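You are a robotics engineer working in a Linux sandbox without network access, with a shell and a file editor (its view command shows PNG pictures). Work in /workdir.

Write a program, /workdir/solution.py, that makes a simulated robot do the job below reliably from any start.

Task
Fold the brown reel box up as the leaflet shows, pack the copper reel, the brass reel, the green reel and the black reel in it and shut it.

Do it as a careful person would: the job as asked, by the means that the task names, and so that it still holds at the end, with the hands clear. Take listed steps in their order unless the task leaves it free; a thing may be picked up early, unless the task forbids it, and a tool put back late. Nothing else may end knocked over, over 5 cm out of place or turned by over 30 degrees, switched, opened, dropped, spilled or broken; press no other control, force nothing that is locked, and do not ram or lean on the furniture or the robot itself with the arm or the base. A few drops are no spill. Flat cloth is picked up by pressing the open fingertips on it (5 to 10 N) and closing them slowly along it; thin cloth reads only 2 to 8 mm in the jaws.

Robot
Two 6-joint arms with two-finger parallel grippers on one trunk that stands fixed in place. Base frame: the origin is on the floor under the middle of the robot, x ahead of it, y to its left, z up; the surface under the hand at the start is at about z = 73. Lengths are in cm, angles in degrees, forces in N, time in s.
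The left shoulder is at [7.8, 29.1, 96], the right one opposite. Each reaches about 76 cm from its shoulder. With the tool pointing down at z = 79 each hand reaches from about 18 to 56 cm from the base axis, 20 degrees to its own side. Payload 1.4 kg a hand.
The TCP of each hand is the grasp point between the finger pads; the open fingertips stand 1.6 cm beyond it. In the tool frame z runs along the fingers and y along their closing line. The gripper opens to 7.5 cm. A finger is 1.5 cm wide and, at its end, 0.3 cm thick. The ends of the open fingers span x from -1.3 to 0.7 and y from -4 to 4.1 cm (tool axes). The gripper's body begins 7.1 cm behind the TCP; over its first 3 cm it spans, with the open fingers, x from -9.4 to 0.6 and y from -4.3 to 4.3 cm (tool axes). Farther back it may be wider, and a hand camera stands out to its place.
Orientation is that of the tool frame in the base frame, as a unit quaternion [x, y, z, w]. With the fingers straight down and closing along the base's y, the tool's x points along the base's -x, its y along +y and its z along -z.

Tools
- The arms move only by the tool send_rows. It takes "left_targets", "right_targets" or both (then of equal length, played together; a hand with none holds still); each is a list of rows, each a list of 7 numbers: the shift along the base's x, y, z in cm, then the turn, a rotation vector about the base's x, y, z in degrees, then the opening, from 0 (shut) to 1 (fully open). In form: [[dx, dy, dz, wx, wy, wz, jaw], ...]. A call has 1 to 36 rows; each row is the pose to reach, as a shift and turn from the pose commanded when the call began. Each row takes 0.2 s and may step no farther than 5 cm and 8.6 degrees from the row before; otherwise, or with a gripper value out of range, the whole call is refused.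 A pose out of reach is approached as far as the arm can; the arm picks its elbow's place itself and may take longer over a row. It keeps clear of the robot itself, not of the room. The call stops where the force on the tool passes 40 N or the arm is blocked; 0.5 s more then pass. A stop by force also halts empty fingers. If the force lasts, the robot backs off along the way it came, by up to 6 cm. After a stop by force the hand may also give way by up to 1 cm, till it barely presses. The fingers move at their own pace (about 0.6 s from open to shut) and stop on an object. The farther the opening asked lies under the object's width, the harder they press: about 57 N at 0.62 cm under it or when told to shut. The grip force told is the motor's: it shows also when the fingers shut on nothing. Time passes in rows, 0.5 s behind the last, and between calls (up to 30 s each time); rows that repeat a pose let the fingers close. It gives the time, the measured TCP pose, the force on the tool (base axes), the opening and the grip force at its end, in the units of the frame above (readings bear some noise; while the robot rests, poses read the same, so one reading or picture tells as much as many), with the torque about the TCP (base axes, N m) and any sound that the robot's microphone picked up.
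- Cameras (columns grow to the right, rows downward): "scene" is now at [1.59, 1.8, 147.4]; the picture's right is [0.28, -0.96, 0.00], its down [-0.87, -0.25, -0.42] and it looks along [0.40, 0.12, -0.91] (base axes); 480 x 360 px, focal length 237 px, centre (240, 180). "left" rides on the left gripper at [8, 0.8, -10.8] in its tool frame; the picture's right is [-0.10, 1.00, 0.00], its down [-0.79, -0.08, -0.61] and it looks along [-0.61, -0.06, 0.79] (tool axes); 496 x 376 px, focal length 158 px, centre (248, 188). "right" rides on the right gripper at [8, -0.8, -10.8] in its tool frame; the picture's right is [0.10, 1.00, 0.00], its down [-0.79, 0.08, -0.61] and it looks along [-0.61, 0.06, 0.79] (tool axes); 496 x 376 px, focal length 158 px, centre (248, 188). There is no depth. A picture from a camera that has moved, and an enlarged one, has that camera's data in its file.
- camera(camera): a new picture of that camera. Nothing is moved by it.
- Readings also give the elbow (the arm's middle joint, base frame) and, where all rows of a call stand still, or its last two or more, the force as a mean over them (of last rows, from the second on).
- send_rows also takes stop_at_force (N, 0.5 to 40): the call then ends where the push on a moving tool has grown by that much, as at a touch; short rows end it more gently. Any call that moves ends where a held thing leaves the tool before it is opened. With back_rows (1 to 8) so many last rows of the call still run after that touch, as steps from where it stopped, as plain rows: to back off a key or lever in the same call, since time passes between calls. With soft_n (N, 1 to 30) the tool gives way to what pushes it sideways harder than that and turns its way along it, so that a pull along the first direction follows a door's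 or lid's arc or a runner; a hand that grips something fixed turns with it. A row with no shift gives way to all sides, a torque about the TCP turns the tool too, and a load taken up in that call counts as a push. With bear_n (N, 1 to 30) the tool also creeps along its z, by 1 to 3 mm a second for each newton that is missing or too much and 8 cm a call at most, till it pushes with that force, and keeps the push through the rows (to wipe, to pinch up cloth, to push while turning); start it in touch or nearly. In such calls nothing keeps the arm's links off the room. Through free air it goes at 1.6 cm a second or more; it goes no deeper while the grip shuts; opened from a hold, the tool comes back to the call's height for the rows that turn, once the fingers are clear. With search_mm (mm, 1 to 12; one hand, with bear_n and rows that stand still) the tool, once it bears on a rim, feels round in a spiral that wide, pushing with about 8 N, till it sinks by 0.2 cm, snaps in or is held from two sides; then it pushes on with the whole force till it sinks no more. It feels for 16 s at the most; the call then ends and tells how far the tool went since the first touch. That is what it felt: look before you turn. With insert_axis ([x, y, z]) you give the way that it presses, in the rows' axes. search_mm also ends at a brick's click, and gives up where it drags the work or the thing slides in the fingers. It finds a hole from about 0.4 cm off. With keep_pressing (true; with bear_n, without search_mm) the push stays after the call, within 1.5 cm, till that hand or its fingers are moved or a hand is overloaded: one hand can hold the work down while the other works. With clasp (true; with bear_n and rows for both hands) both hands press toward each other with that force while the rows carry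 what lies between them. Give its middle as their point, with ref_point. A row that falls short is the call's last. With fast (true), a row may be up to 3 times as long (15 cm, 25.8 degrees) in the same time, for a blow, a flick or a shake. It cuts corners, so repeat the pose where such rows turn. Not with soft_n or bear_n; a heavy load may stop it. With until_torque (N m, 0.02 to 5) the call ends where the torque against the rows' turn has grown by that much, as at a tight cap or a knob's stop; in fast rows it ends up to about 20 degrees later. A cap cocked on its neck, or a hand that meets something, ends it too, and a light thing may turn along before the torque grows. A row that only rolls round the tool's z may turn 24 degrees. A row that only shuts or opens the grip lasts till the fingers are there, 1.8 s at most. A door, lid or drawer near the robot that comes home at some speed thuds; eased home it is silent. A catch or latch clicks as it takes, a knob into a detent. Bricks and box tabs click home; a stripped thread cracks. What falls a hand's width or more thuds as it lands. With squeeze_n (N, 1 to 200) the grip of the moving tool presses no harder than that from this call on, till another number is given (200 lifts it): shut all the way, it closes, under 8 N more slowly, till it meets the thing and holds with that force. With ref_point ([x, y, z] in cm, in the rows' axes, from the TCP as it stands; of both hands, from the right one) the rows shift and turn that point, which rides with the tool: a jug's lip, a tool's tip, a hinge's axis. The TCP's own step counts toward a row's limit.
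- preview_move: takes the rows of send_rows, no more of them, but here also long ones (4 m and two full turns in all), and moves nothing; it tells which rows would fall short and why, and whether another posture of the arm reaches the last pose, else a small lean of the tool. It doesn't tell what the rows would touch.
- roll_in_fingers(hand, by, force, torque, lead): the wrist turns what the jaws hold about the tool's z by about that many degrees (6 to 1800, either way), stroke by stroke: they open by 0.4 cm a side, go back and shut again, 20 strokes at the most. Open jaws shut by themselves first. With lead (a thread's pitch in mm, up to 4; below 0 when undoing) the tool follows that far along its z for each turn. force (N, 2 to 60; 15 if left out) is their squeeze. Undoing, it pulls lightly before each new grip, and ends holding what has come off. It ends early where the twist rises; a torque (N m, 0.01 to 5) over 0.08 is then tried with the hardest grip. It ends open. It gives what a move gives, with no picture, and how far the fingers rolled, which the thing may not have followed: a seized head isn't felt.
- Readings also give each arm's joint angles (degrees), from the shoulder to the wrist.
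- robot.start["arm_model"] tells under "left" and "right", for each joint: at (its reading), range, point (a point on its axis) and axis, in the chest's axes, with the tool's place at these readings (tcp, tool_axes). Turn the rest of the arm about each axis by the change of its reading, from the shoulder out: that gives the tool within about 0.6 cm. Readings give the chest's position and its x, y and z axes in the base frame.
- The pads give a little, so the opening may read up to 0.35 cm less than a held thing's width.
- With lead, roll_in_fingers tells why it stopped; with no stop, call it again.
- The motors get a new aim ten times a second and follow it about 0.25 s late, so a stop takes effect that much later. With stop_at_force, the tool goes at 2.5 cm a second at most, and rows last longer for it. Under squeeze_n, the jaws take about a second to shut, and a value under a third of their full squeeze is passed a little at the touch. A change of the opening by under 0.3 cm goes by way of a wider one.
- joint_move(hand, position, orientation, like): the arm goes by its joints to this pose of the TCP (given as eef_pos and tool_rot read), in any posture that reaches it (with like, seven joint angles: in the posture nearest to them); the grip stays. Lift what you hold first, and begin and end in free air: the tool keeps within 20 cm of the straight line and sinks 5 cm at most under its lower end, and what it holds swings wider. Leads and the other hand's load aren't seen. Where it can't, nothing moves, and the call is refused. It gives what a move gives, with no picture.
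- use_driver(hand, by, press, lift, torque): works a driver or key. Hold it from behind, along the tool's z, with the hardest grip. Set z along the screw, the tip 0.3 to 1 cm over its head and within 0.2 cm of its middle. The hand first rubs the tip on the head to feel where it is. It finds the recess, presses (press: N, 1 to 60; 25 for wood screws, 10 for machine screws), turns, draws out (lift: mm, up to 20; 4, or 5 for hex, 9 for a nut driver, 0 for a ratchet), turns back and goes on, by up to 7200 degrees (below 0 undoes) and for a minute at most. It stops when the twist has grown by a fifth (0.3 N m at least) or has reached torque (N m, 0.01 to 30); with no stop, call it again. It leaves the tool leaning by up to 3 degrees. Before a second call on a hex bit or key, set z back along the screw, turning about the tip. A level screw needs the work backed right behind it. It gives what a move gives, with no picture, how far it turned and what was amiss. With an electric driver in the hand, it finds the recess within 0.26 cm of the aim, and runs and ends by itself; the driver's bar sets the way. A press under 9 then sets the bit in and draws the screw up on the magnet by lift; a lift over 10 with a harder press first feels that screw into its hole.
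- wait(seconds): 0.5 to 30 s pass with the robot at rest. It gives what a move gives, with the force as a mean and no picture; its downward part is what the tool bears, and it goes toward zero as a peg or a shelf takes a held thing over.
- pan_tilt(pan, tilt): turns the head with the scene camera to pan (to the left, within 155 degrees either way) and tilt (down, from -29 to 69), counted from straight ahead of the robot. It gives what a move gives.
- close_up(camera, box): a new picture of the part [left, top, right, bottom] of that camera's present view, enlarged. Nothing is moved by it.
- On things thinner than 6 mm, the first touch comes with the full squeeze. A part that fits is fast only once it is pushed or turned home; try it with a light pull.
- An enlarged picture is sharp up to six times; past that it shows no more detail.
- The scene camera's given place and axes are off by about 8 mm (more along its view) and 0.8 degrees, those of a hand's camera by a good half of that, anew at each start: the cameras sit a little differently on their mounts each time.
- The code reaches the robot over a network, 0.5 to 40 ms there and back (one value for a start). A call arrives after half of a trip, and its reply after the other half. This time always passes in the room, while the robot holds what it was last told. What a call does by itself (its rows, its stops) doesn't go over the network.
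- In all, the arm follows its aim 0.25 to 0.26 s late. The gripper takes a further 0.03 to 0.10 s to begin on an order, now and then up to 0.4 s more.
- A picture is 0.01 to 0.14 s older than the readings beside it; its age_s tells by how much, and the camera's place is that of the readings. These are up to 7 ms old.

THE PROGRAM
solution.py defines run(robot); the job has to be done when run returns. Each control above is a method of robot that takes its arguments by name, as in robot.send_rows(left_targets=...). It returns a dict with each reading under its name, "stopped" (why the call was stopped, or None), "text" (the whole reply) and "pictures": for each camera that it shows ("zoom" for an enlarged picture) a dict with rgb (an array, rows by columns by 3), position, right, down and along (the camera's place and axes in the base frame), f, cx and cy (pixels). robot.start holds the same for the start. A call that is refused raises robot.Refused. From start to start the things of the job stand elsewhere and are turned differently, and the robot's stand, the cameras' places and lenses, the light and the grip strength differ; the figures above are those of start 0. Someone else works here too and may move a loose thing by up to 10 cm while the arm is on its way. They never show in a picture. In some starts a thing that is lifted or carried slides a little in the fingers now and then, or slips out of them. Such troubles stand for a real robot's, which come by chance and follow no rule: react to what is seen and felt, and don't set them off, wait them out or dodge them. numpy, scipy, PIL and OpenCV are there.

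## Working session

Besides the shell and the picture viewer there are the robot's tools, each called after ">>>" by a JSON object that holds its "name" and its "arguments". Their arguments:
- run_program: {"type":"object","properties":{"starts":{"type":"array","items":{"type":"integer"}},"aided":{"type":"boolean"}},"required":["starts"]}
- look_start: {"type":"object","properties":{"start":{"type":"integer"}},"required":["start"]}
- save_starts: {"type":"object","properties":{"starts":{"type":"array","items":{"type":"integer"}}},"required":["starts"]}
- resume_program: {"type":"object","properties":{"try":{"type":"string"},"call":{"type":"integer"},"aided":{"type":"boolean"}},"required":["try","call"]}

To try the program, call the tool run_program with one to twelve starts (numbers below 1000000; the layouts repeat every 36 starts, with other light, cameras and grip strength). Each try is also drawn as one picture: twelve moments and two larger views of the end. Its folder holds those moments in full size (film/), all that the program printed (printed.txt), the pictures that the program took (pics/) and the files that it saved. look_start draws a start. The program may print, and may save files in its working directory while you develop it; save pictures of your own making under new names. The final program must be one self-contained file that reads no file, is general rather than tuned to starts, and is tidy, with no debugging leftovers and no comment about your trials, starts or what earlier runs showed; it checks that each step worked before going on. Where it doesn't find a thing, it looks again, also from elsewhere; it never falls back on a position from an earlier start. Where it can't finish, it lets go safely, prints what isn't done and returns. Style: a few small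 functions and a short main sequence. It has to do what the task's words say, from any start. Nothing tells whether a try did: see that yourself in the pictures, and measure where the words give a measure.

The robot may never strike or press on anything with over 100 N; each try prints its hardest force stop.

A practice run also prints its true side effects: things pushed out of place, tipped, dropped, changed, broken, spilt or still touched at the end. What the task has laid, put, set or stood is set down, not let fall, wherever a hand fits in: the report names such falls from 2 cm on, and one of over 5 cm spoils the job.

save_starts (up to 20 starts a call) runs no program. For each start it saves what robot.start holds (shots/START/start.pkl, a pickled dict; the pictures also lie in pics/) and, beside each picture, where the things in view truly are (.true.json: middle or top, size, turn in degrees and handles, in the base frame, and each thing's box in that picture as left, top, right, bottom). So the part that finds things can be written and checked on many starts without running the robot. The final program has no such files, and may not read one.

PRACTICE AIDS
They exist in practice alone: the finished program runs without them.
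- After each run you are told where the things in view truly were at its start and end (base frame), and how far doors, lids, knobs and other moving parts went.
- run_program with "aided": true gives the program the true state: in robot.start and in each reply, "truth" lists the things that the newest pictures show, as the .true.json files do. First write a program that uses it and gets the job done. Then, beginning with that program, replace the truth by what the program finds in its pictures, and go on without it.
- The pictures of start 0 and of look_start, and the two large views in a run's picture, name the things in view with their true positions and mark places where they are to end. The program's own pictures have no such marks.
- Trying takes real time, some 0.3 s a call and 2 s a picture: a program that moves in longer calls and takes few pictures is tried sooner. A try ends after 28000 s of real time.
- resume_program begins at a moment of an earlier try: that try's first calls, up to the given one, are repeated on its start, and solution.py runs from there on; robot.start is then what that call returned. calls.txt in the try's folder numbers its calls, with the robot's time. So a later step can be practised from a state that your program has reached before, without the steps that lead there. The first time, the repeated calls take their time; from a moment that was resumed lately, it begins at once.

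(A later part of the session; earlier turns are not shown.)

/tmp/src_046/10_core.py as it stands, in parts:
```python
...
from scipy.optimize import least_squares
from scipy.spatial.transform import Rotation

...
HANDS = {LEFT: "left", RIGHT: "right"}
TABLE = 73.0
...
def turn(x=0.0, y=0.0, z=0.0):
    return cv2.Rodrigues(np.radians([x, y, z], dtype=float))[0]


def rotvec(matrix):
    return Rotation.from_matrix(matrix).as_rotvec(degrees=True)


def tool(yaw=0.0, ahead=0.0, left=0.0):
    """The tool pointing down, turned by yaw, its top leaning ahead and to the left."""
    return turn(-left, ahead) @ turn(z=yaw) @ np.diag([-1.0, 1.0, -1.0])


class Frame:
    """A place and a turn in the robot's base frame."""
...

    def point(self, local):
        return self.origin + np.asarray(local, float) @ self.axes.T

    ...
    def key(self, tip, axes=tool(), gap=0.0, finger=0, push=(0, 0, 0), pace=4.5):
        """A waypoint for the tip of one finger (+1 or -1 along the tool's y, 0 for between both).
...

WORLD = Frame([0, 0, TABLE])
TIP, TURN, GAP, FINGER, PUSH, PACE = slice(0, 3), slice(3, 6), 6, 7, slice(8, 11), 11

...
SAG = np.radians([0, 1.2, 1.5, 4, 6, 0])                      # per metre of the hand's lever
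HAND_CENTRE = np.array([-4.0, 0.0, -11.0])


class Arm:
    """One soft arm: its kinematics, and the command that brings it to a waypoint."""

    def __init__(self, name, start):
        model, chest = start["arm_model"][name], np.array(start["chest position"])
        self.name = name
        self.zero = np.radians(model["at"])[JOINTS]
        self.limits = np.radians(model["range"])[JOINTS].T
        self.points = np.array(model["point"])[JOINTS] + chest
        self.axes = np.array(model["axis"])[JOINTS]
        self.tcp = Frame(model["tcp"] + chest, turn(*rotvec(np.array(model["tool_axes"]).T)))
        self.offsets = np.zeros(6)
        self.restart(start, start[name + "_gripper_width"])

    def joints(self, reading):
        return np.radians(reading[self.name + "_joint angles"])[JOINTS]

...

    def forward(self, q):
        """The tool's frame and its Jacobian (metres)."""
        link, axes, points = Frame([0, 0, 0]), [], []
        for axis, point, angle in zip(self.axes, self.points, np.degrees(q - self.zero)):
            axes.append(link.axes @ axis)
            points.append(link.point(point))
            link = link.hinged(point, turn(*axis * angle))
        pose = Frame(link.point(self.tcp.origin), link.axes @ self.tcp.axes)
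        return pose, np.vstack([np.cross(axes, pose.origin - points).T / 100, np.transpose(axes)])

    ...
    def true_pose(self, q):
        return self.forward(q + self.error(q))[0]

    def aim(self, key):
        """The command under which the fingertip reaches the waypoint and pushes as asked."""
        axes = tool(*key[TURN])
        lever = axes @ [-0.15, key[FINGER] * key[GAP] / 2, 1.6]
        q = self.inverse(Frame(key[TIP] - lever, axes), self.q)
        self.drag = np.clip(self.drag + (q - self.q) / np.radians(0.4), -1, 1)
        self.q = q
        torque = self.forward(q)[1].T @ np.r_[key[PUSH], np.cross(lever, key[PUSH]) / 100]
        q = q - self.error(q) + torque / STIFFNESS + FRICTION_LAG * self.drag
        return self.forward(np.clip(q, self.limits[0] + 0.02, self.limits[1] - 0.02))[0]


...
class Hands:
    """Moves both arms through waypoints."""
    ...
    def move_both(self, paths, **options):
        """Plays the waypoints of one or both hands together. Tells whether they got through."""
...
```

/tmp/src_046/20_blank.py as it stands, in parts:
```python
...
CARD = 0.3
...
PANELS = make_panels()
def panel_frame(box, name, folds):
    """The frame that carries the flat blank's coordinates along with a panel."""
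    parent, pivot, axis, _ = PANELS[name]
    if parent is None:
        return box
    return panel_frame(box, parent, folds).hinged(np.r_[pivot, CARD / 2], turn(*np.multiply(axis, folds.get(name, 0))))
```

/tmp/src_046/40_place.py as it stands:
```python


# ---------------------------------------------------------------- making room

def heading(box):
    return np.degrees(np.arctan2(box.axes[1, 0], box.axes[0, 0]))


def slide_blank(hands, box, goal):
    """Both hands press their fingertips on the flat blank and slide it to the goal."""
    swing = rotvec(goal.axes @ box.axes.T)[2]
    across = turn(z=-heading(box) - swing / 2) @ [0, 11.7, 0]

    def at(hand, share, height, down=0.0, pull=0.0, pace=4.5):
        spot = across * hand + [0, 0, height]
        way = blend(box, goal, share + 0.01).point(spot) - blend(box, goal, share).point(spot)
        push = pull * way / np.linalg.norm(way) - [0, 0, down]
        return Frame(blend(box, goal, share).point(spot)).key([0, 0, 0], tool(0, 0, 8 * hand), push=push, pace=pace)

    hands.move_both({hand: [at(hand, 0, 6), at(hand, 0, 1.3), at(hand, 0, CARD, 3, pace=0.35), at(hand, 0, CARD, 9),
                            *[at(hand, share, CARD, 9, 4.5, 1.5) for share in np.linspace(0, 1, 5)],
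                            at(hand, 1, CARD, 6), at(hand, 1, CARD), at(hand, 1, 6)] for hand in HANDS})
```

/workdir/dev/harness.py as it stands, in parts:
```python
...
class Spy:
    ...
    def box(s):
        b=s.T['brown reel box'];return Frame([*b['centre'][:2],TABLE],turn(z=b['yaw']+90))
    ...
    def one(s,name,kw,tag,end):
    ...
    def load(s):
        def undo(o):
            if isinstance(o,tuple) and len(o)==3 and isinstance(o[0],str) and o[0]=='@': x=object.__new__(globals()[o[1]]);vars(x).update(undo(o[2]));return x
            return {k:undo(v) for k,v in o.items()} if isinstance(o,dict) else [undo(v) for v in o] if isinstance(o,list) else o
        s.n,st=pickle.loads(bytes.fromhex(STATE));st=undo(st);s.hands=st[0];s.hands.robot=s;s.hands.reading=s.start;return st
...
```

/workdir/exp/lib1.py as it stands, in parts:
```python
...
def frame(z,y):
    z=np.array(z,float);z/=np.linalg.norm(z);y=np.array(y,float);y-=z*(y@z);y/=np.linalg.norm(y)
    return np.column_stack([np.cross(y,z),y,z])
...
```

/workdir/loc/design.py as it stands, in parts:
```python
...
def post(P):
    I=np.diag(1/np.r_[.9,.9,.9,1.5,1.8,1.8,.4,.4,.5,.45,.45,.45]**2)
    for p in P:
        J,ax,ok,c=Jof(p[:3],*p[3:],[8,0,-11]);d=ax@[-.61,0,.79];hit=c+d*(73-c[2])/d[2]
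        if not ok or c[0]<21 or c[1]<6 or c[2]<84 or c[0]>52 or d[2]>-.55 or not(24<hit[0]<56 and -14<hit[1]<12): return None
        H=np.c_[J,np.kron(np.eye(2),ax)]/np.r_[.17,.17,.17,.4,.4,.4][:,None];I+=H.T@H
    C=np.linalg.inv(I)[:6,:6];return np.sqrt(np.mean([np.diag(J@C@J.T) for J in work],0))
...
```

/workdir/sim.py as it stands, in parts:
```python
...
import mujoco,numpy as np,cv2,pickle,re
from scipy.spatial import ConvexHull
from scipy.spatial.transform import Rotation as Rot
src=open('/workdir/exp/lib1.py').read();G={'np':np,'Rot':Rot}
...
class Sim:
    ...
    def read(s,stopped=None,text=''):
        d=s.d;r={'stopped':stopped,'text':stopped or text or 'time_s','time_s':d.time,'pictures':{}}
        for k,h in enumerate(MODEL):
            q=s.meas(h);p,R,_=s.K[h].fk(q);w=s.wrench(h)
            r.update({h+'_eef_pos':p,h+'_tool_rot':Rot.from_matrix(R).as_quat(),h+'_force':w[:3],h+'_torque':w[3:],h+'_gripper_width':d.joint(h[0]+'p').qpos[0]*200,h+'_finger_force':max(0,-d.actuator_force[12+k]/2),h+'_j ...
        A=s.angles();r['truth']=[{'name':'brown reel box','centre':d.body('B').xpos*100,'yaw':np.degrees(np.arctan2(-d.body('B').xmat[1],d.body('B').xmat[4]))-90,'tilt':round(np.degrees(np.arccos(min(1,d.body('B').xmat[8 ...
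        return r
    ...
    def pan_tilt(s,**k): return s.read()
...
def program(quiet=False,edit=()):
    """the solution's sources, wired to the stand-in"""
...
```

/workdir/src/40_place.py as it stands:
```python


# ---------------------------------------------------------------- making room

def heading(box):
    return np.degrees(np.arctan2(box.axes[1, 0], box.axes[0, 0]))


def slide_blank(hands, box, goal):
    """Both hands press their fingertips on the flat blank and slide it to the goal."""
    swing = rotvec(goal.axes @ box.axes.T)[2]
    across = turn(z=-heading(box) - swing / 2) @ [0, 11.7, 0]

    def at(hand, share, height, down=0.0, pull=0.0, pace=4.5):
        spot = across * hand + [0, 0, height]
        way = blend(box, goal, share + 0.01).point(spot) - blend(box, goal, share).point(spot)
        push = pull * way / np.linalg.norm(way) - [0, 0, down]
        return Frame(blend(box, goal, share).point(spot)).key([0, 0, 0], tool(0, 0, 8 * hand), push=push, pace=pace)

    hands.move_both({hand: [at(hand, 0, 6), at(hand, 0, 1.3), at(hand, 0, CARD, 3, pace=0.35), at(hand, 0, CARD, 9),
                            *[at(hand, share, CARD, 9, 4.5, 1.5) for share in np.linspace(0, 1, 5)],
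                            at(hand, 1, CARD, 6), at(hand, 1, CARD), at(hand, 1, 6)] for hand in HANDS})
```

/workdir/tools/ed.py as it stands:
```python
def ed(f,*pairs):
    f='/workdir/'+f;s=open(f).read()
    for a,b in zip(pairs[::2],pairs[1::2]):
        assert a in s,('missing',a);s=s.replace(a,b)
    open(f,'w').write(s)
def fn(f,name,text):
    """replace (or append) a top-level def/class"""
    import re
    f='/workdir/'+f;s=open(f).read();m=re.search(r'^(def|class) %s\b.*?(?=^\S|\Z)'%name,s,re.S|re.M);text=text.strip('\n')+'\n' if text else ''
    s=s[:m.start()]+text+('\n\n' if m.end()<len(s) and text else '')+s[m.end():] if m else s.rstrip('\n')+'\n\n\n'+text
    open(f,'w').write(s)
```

```bash
cd /workdir && PYTHONPATH=tools python3 - <<'E'
from ed import *
C='src/10_core.py'
ed(C,"from scipy.spatial.transform","from scipy.spatial import ConvexHull\nfrom scipy.spatial.transform",
'''    def point(self, local):''','''    def __matmul__(self, inner):
        return Frame(self.point(inner.origin), self.axes @ inner.axes)

    def inverse(self):
        return Frame(self.local([0, 0, 0]), self.axes.T)

    def point(self, local):''',
'''WORLD = Frame([0, 0, TABLE])
''','''def on_table(x, y, angle=0.0):
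    return Frame([x, y, TABLE], turn(z=angle))


def heading(frame):
    return np.degrees(np.arctan2(frame.axes[1, 0], frame.axes[0, 0]))


def distance(shapes, points):
    """How far points on the table lie outside of all the convex shapes; below 0 inside one."""
    edges = (ConvexHull(np.asarray(shape)[:, :2]).equations for shape in shapes)
    return np.min([(points[..., :2] @ edge[:, :2].T + edge[:, 2]).max(-1) for edge in edges], axis=0)


def block(xs, ys, zs):
    return [(x, y, z) for x in xs for y in ys for z in zs]


WORLD = on_table(0, 0)
''',
'''HAND_CENTRE = np.array([-4.0, 0.0, -11.0])
''','''HAND_CENTRE = np.array([-4.0, 0.0, -11.0])
HAND_PARTS = [block((-1.3, 0.7), (-4.1, 4.1), [1.6]) + block((-9.4, 0.7), (-6.5, 6.5), (-5.5, -9)),
              block((-8.5, -0.5), (-4, 4), (-9, -24)),
              block((7, 10), (-2, 2), (-9.8, -12.8)) + [(-1, 0, -11)]]
PLATE = np.array(block((-15, 15.7), (-46, 46), (85, 86)))     # the robot's own mounting plate
''',
'''    def forward(self, q):
        """The tool's frame and its Jacobian (metres)."""
        link, axes, points = Frame([0, 0, 0]), [], []
''','''    def chain(self, q):
        """The tool's frame, and the axis and place of each joint."""
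        link, axes, points = Frame([0, 0, 0]), [], []
''',
'''        pose = Frame(link.point(self.tcp.origin), link.axes @ self.tcp.axes)
''','''        return link @ self.tcp, axes, points

    def forward(self, q):
        """The tool's frame and its Jacobian (metres)."""
        pose, axes, points = self.chain(q)
''',
'''    def aim(self, key):''','''    def solids(self, q):
        """Convex shapes round the hand and the forearm."""
        pose, _, points = self.chain(q + self.error(q))
        cube = block(*[(-4.5, 4.5)] * 3)
        return [*map(pose.point, HAND_PARTS), *(np.r_[points[n] + cube, points[n + 1] + cube] for n in (2, 3))]

    def aim(self, key):''')
fn('src/40_place.py','heading','')
open('/workdir/src/20_blank.py','a').write('''

def box_solids(box, folds):
    return [panel_frame(box, name, folds).point([(*corner, z) for corner in outline for z in (0, CARD)])
            for name, (*_, outline) in PANELS.items()]
''')
E
cat > src/30_eyes.py <<'E'


# ---------------------------------------------------------------- seeing

def grid(xs, ys, step):
    return np.stack(np.meshgrid(np.arange(*xs, step), np.arange(*ys, step), indexing="ij"), -1)


def given_camera(picture):
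    return Frame(picture["position"], turn(*rotvec(np.array([picture[axis] for axis in ("right", "down", "along")]).T)))


class View:
    """A picture, read as if it were thrown on the table from its camera's place."""

    def __init__(self, picture, camera, solids=()):
        self.camera, self.focal, self.centre = camera, picture["f"], np.array([picture["cx"], picture["cy"]])
        self.rgb = cv2.GaussianBlur(np.asarray(picture["rgb"], np.float32), (0, 0), 0.6)
        self.hiding = [self.shadow(solid) for solid in solids]

    def shadow(self, points):
        rays = points - self.camera.origin
        return self.camera.origin[:2] + rays[:, :2] * (TABLE - self.camera.origin[2]) / rays[:, 2:]

    def pixels(self, spots, height=0.0):
        local = self.camera.local(np.insert(spots, 2, TABLE + height, axis=-1))
        return self.centre + self.focal * local[..., :2] / np.maximum(local[..., 2:], 1e-3)

    def colours(self, spots, height=0.0):
        """The colours at spots on a level, NaN outside of the picture."""
        where = np.moveaxis(self.pixels(spots, height)[..., ::-1] - 0.5, -1, 0)
        return np.stack([map_coordinates(self.rgb[..., n], where, order=1, cval=np.nan) for n in range(3)], -1)

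    def warmth(self, spots):
        """High on card, low on the table and on the robot."""
        red, _, blue = np.moveaxis(self.colours(spots), -1, 0)
        return (red - blue) / (red + blue + 20)

    def shows(self, spots):
        inside = np.isfinite(self.warmth(spots))
        return inside & (distance(self.hiding, spots) > 0.3) if self.hiding else inside

    def rim(self, solids):
        """The visible outline of the solids: its points as mixtures of their corners, and its normals."""
        shadows = [self.shadow(solid) for solid in solids]
        corners, first, mix, normals = np.vstack(shadows), 0, [], []
        for shadow in shadows:
            hull = ConvexHull(shadow)
            for (a, b), edge in zip(hull.simplices + first, hull.equations):
                count = int(np.linalg.norm(corners[a] - corners[b]) / 0.5)
                rows = np.zeros((count, len(corners)))
                rows[:, a] = (np.arange(count) + 0.5) / max(count, 1)
                rows[:, b] = 1 - rows[:, a]
                mix.append(rows)
                normals += [edge[:2]] * count
            first += len(shadow)
        mix, normals = np.vstack(mix), np.array(normals)
        spots = mix @ corners
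        free = (distance(shadows, spots + 0.1 * normals) > 0.05) & (distance(shadows, spots + 0.6 * normals) > 0.1)
        free &= self.shows(spots)
        return mix[free], normals[free]

    def edges(self, spots, steps, reach):
        """After how many steps outward from each spot the card ends, and whether it does."""
        offsets = np.arange(-reach - 1.5, reach + 1.6, 0.5)
        warmth = self.warmth(spots[:, None] + steps[:, None] * offsets[:, None])
        drop, offsets = np.nan_to_num(warmth[:, :-6] - warmth[:, 6:]), offsets[3:-3]
        best, most = drop.argmax(1)[:, None], drop.max(1, keepdims=True)
        weights = np.maximum(drop - most / 2, 0) * (abs(np.arange(len(offsets)) - best) < 6) + 1e-9
        return weights @ offsets / weights.sum(1), most[:, 0] > 0.07

    def fit(self, solids, spread, reach):
        """Finds the numbers, each near 0 by about its spread, with which solids(numbers) fills the card's outline.

        Gives them with their covariance and the share of the outline that then matches.
        """
        numbers = np.zeros(len(spread))
        for reach in np.geomspace(reach, 3, 7).round():
            mix, normals = self.rim(solids(numbers))
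            spots = mix @ self.shadow(np.vstack(solids(numbers)))
            scale = np.linalg.norm(self.pixels(spots + 0.1 * normals) - self.pixels(spots), axis=1)[:, None] * 10
            misses, found = self.edges(spots, normals / scale, reach)
            slopes = np.array([((mix @ self.shadow(np.vstack(solids(numbers + nudge))) - spots) * normals * scale).sum(1) * 10
                               for nudge in np.eye(len(spread)) / 10]).T
            step = np.zeros(len(spread))
            for width in reach / np.array([1, 2, 3, 4, 4]):
                weighted = slopes.T * found / (width ** 2 + (misses - slopes @ step) ** 2) / 2
                covariance = np.linalg.inv(weighted @ slopes + np.diag(np.power(spread, -2.0)))
                step = covariance @ (weighted @ misses - numbers / np.square(spread))
            numbers = numbers + step
        return numbers, covariance, np.sum(found & (abs(misses - slopes @ step) < 1.5)) / max(len(found), 60)

    def search(self, box, folds, angles):
        """Roughly where on the table the box's shape is to be seen."""
        spots, patch = grid((10, 85), (-50, 50), 0.5), grid((-32, 32.1), (-32, 32.1), 0.5)
        warmth = self.warmth(spots)
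        card = np.where(self.shows(spots), np.clip((warmth - np.nanpercentile(warmth, 20) - 0.13) * 20, -1, 1), 0)
        best = []
        for angle in heading(box) + np.array(angles):
            turned = on_table(*box.origin[:2], angle)
            off = distance([self.shadow(solid) for solid in box_solids(turned, folds)], patch + box.origin[:2])
            inside, around = off < 0, (off > 0) & (off < 3)
            score = cv2.filter2D(card, -1, inside / inside.sum() - around / around.sum(), borderType=cv2.BORDER_CONSTANT)
            best.append((score.max(), *spots.reshape(-1, 2)[score.argmax()], angle))
        return on_table(*max(best)[1:])


SURVEY = np.array(block((16, 76), (-50, 44), [TABLE]))


class Eyes:
    """Knows where the cameras truly are, where the box stands and how far its panels are folded."""

    def __init__(self, hands):
        self.hands, self.robot = hands, hands.robot
        self.mounts = {camera: Frame([0, 0, 0]) for camera in ("scene", *HANDS)}
        self.box, self.folds = on_table(40, 0), {}
        self.robot.pan_tilt(pan=0, tilt=65)
        picture = self.robot.camera(camera="scene")["pictures"]["scene"]
        self.whole = View(picture, given_camera(picture))

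    def place(self, camera, reply):
        """Where the scene camera or that of a hand truly was at a reply."""
        if camera == "scene":
            return given_camera(reply["pictures"]["zoom"]) @ self.mounts[camera]
        arm = self.hands.arms[camera]
        q, given = arm.joints(reply), given_camera(reply["pictures"][arm.name])
        return arm.true_pose(q) @ arm.forward(q)[0].inverse() @ given @ self.mounts[camera]

    def zoom(self, points):
        pixels = self.whole.pixels(self.whole.shadow(points))
        middle, size = (pixels.min(0) + pixels.max(0)) / 2, 2 * self.whole.centre
        half = size * min(((np.ptp(pixels, axis=0) + 20) / size).max(), 1) / 2
        middle = np.clip(middle, half, size - half)
        return self.robot.close_up(camera="scene", box=np.r_[middle - half, middle + half].round().astype(int).tolist())

    def view(self, camera, reply):
        if camera != "scene":
            return View(reply["pictures"][HANDS[camera]], self.place(camera, reply))
        arms = [solid for arm in self.hands.arms.values() for solid in arm.solids(arm.joints(self.hands.reading))]
        return View(reply["pictures"]["zoom"], self.place(camera, reply), [PLATE, *arms])

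    def scene(self, points=SURVEY):
        return self.view("scene", self.zoom(points))

    def from_hand(self, hand):
        return self.view(hand, self.robot.camera(camera=HANDS[hand]))


def sight(eyes, camera, reply):
    """Where a camera stands to the flat blank, and the weight of that sighting. None if it does not show the blank."""
    view = eyes.view(camera, reply)

    def blank(error):
        return view.camera @ Frame(view.camera.origin + error[:3], turn(*error[3:]) @ view.camera.axes).inverse() @ eyes.box

    error, covariance, share = view.fit(lambda error: box_solids(blank(error), {}), [1.5] * 3 + [4] * 3, 30)
    play = np.diag(np.square([0.17] * 3 + [0.4] * 3)) * (camera != "scene")
    if share > 0.4:
        return camera, reply, blank(error).inverse() @ view.camera, np.linalg.inv(np.linalg.cholesky(covariance + play))


def adjust(eyes, sightings):
    """Sets the joints' offsets, the cameras' mounts and the blank's place so that all sightings agree."""
    def misses(numbers):
        for camera, mount in zip(eyes.mounts, numbers[:18].reshape(3, 6)):
            eyes.mounts[camera] = Frame(mount[:3], turn(*mount[3:]))
        for arm, offsets in zip(eyes.hands.arms.values(), numbers[18:30].reshape(2, 6)):
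            arm.offsets = np.radians(offsets)
        eyes.box = on_table(*guess + numbers[30:])
        rows = [numbers / spread]
        for camera, reply, relative, weight in sightings:
            seen, believed = eyes.box @ relative, eyes.place(camera, reply)
            rows.append(weight @ np.r_[seen.origin - believed.origin, rotvec(seen.axes @ believed.axes.T)])
        return np.concatenate(rows)

    guess = np.r_[eyes.box.origin[:2], heading(eyes.box)]
    spread = np.r_[0.7, 0.7, 1.2, [0.7] * 3, [0.4, 0.4, 0.6, 0.45, 0.45, 0.45] * 2, [0.9, 0.9, 0.9, 1.5, 1.8, 1.8] * 2, 20, 20, 40]
    misses(least_squares(misses, np.zeros(33), loss="soft_l1", f_scale=2.5, max_nfev=8).x)
E
cat > dev/e4.py <<'E'
POSES=[(33,15,12,5,-10,5),(42,13,10,-10,12,42),(36,18,6,-85,-28,0),(45,16,6,-128,-28,28),(40,18,11,-130,14,5)]
def run(robot):
    spy=Spy(robot);H=spy.hands=Hands(spy);out=dict(start=robot.start,shots=[])
    H.move_both({h:[WORLD.key([28,50*h,19],gap=7.5)] for h in HANDS})
    if 'LOCAL' not in globals():
        E=Eyes(H);out.update(survey=E.zoom(SURVEY),parked=H.reading,whole=(E.whole.focal,),T=dict(spy.T))
        E.box=E.view('scene',out['survey']).search(E.box,{},range(0,360,8));out['near']=E.zoom(np.vstack(box_solids(E.box,{})))
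    for x,y,z,yaw,ah,le in POSES:
        H.move_both({h:[WORLD.key([x,y*h,z],tool(yaw*h,ah,le*h),7.5)]*2 for h in HANDS})
        for h in HANDS: out['shots'].append((h,spy.camera(camera=HANDS[h])))
    out['T2']=dict(spy.T)
    if 'LOCAL' not in globals(): pickle.dump(out,open('cal.pkl','wb'))
E
cat > loc/try.py <<'E'
import sys;sys.path.insert(0,'/workdir');from mc import *
g=program();exec(open(f'/workdir/dev/{sys.argv[1]}.py').read(),g);g['run'](Sim((38,0,0)))
E
python3 loc/try.py e4; python3 - <<'E'
import sys;sys.path[:0]=['/workdir/loc'];from design import *
print(post([(33,15,12,5,-10,5),(42,13,10,-10,12,42),(36,18,6,-85,-28,0),(45,16,6,-128,-28,28),(40,18,11,-130,14,5)]))
import json,glob,time
E=[]
for s in range(36):
    st=pickle.load(open(f'/workdir/shots/{s}/start.pkl','rb'));p=st['pictures']['scene'];b=[t for t in json.load(open(glob.glob(f'/workdir/shots/{s}/pics/*scene.true.json')[0])) if t['name']=='brown reel box'][0]
    t=time.time();v=View(p,given_camera(p),[PLATE]+[x for n in('left','right') for a in[Arm(n,st)] for x in a.solids(a.q)]);f=v.search(on_table(40,0),{},range(0,360,8))
    E.append([*(f.origin[:2]-b['centre'][:2]),(heading(f)-b['yaw']-90+180)%360-180])
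print(np.abs(E).max(0),np.abs(E).argmax(0),time.time()-t)
E
```

```text
#1 run t=2 box(38.0,0.0,0.0;0/0) |l F7 w7.50 |r F7 w7.50 
#2 run t=4 |l F6 w7.50 |r F6 w7.50 
#5 run t=6 |l F8 w7.50 |r F8 w7.50 
#8 run t=10 |l F4 w7.50 |r F3 w7.50 
#11 run t=12 |l F6 w7.50 |r F6 w7.50 
#14 run t=14 |l F7 w7.50 |r F7 w7.50 
NoneTraceback (most recent call last):
  File "<stdin>", line 6, in <module>
TypeError: string indices must be integers, not 'str'
```

```bash
cd /workdir && ls && wc -l src/*.py dev/*.py
```

```text
dev
exp
loc
mc.py
pics
runs
shots
sim.py
solution.py
src
start0
tools
  286 src/10_core.py
   49 src/20_blank.py
  179 src/30_eyes.py
   18 src/40_place.py
  238 src/50_fold.py
   13 dev/e1.py
   10 dev/e2.py
    6 dev/e3.py
   12 dev/e4.py
   73 dev/harness.py
    9 dev/lid.py
  893 total
```

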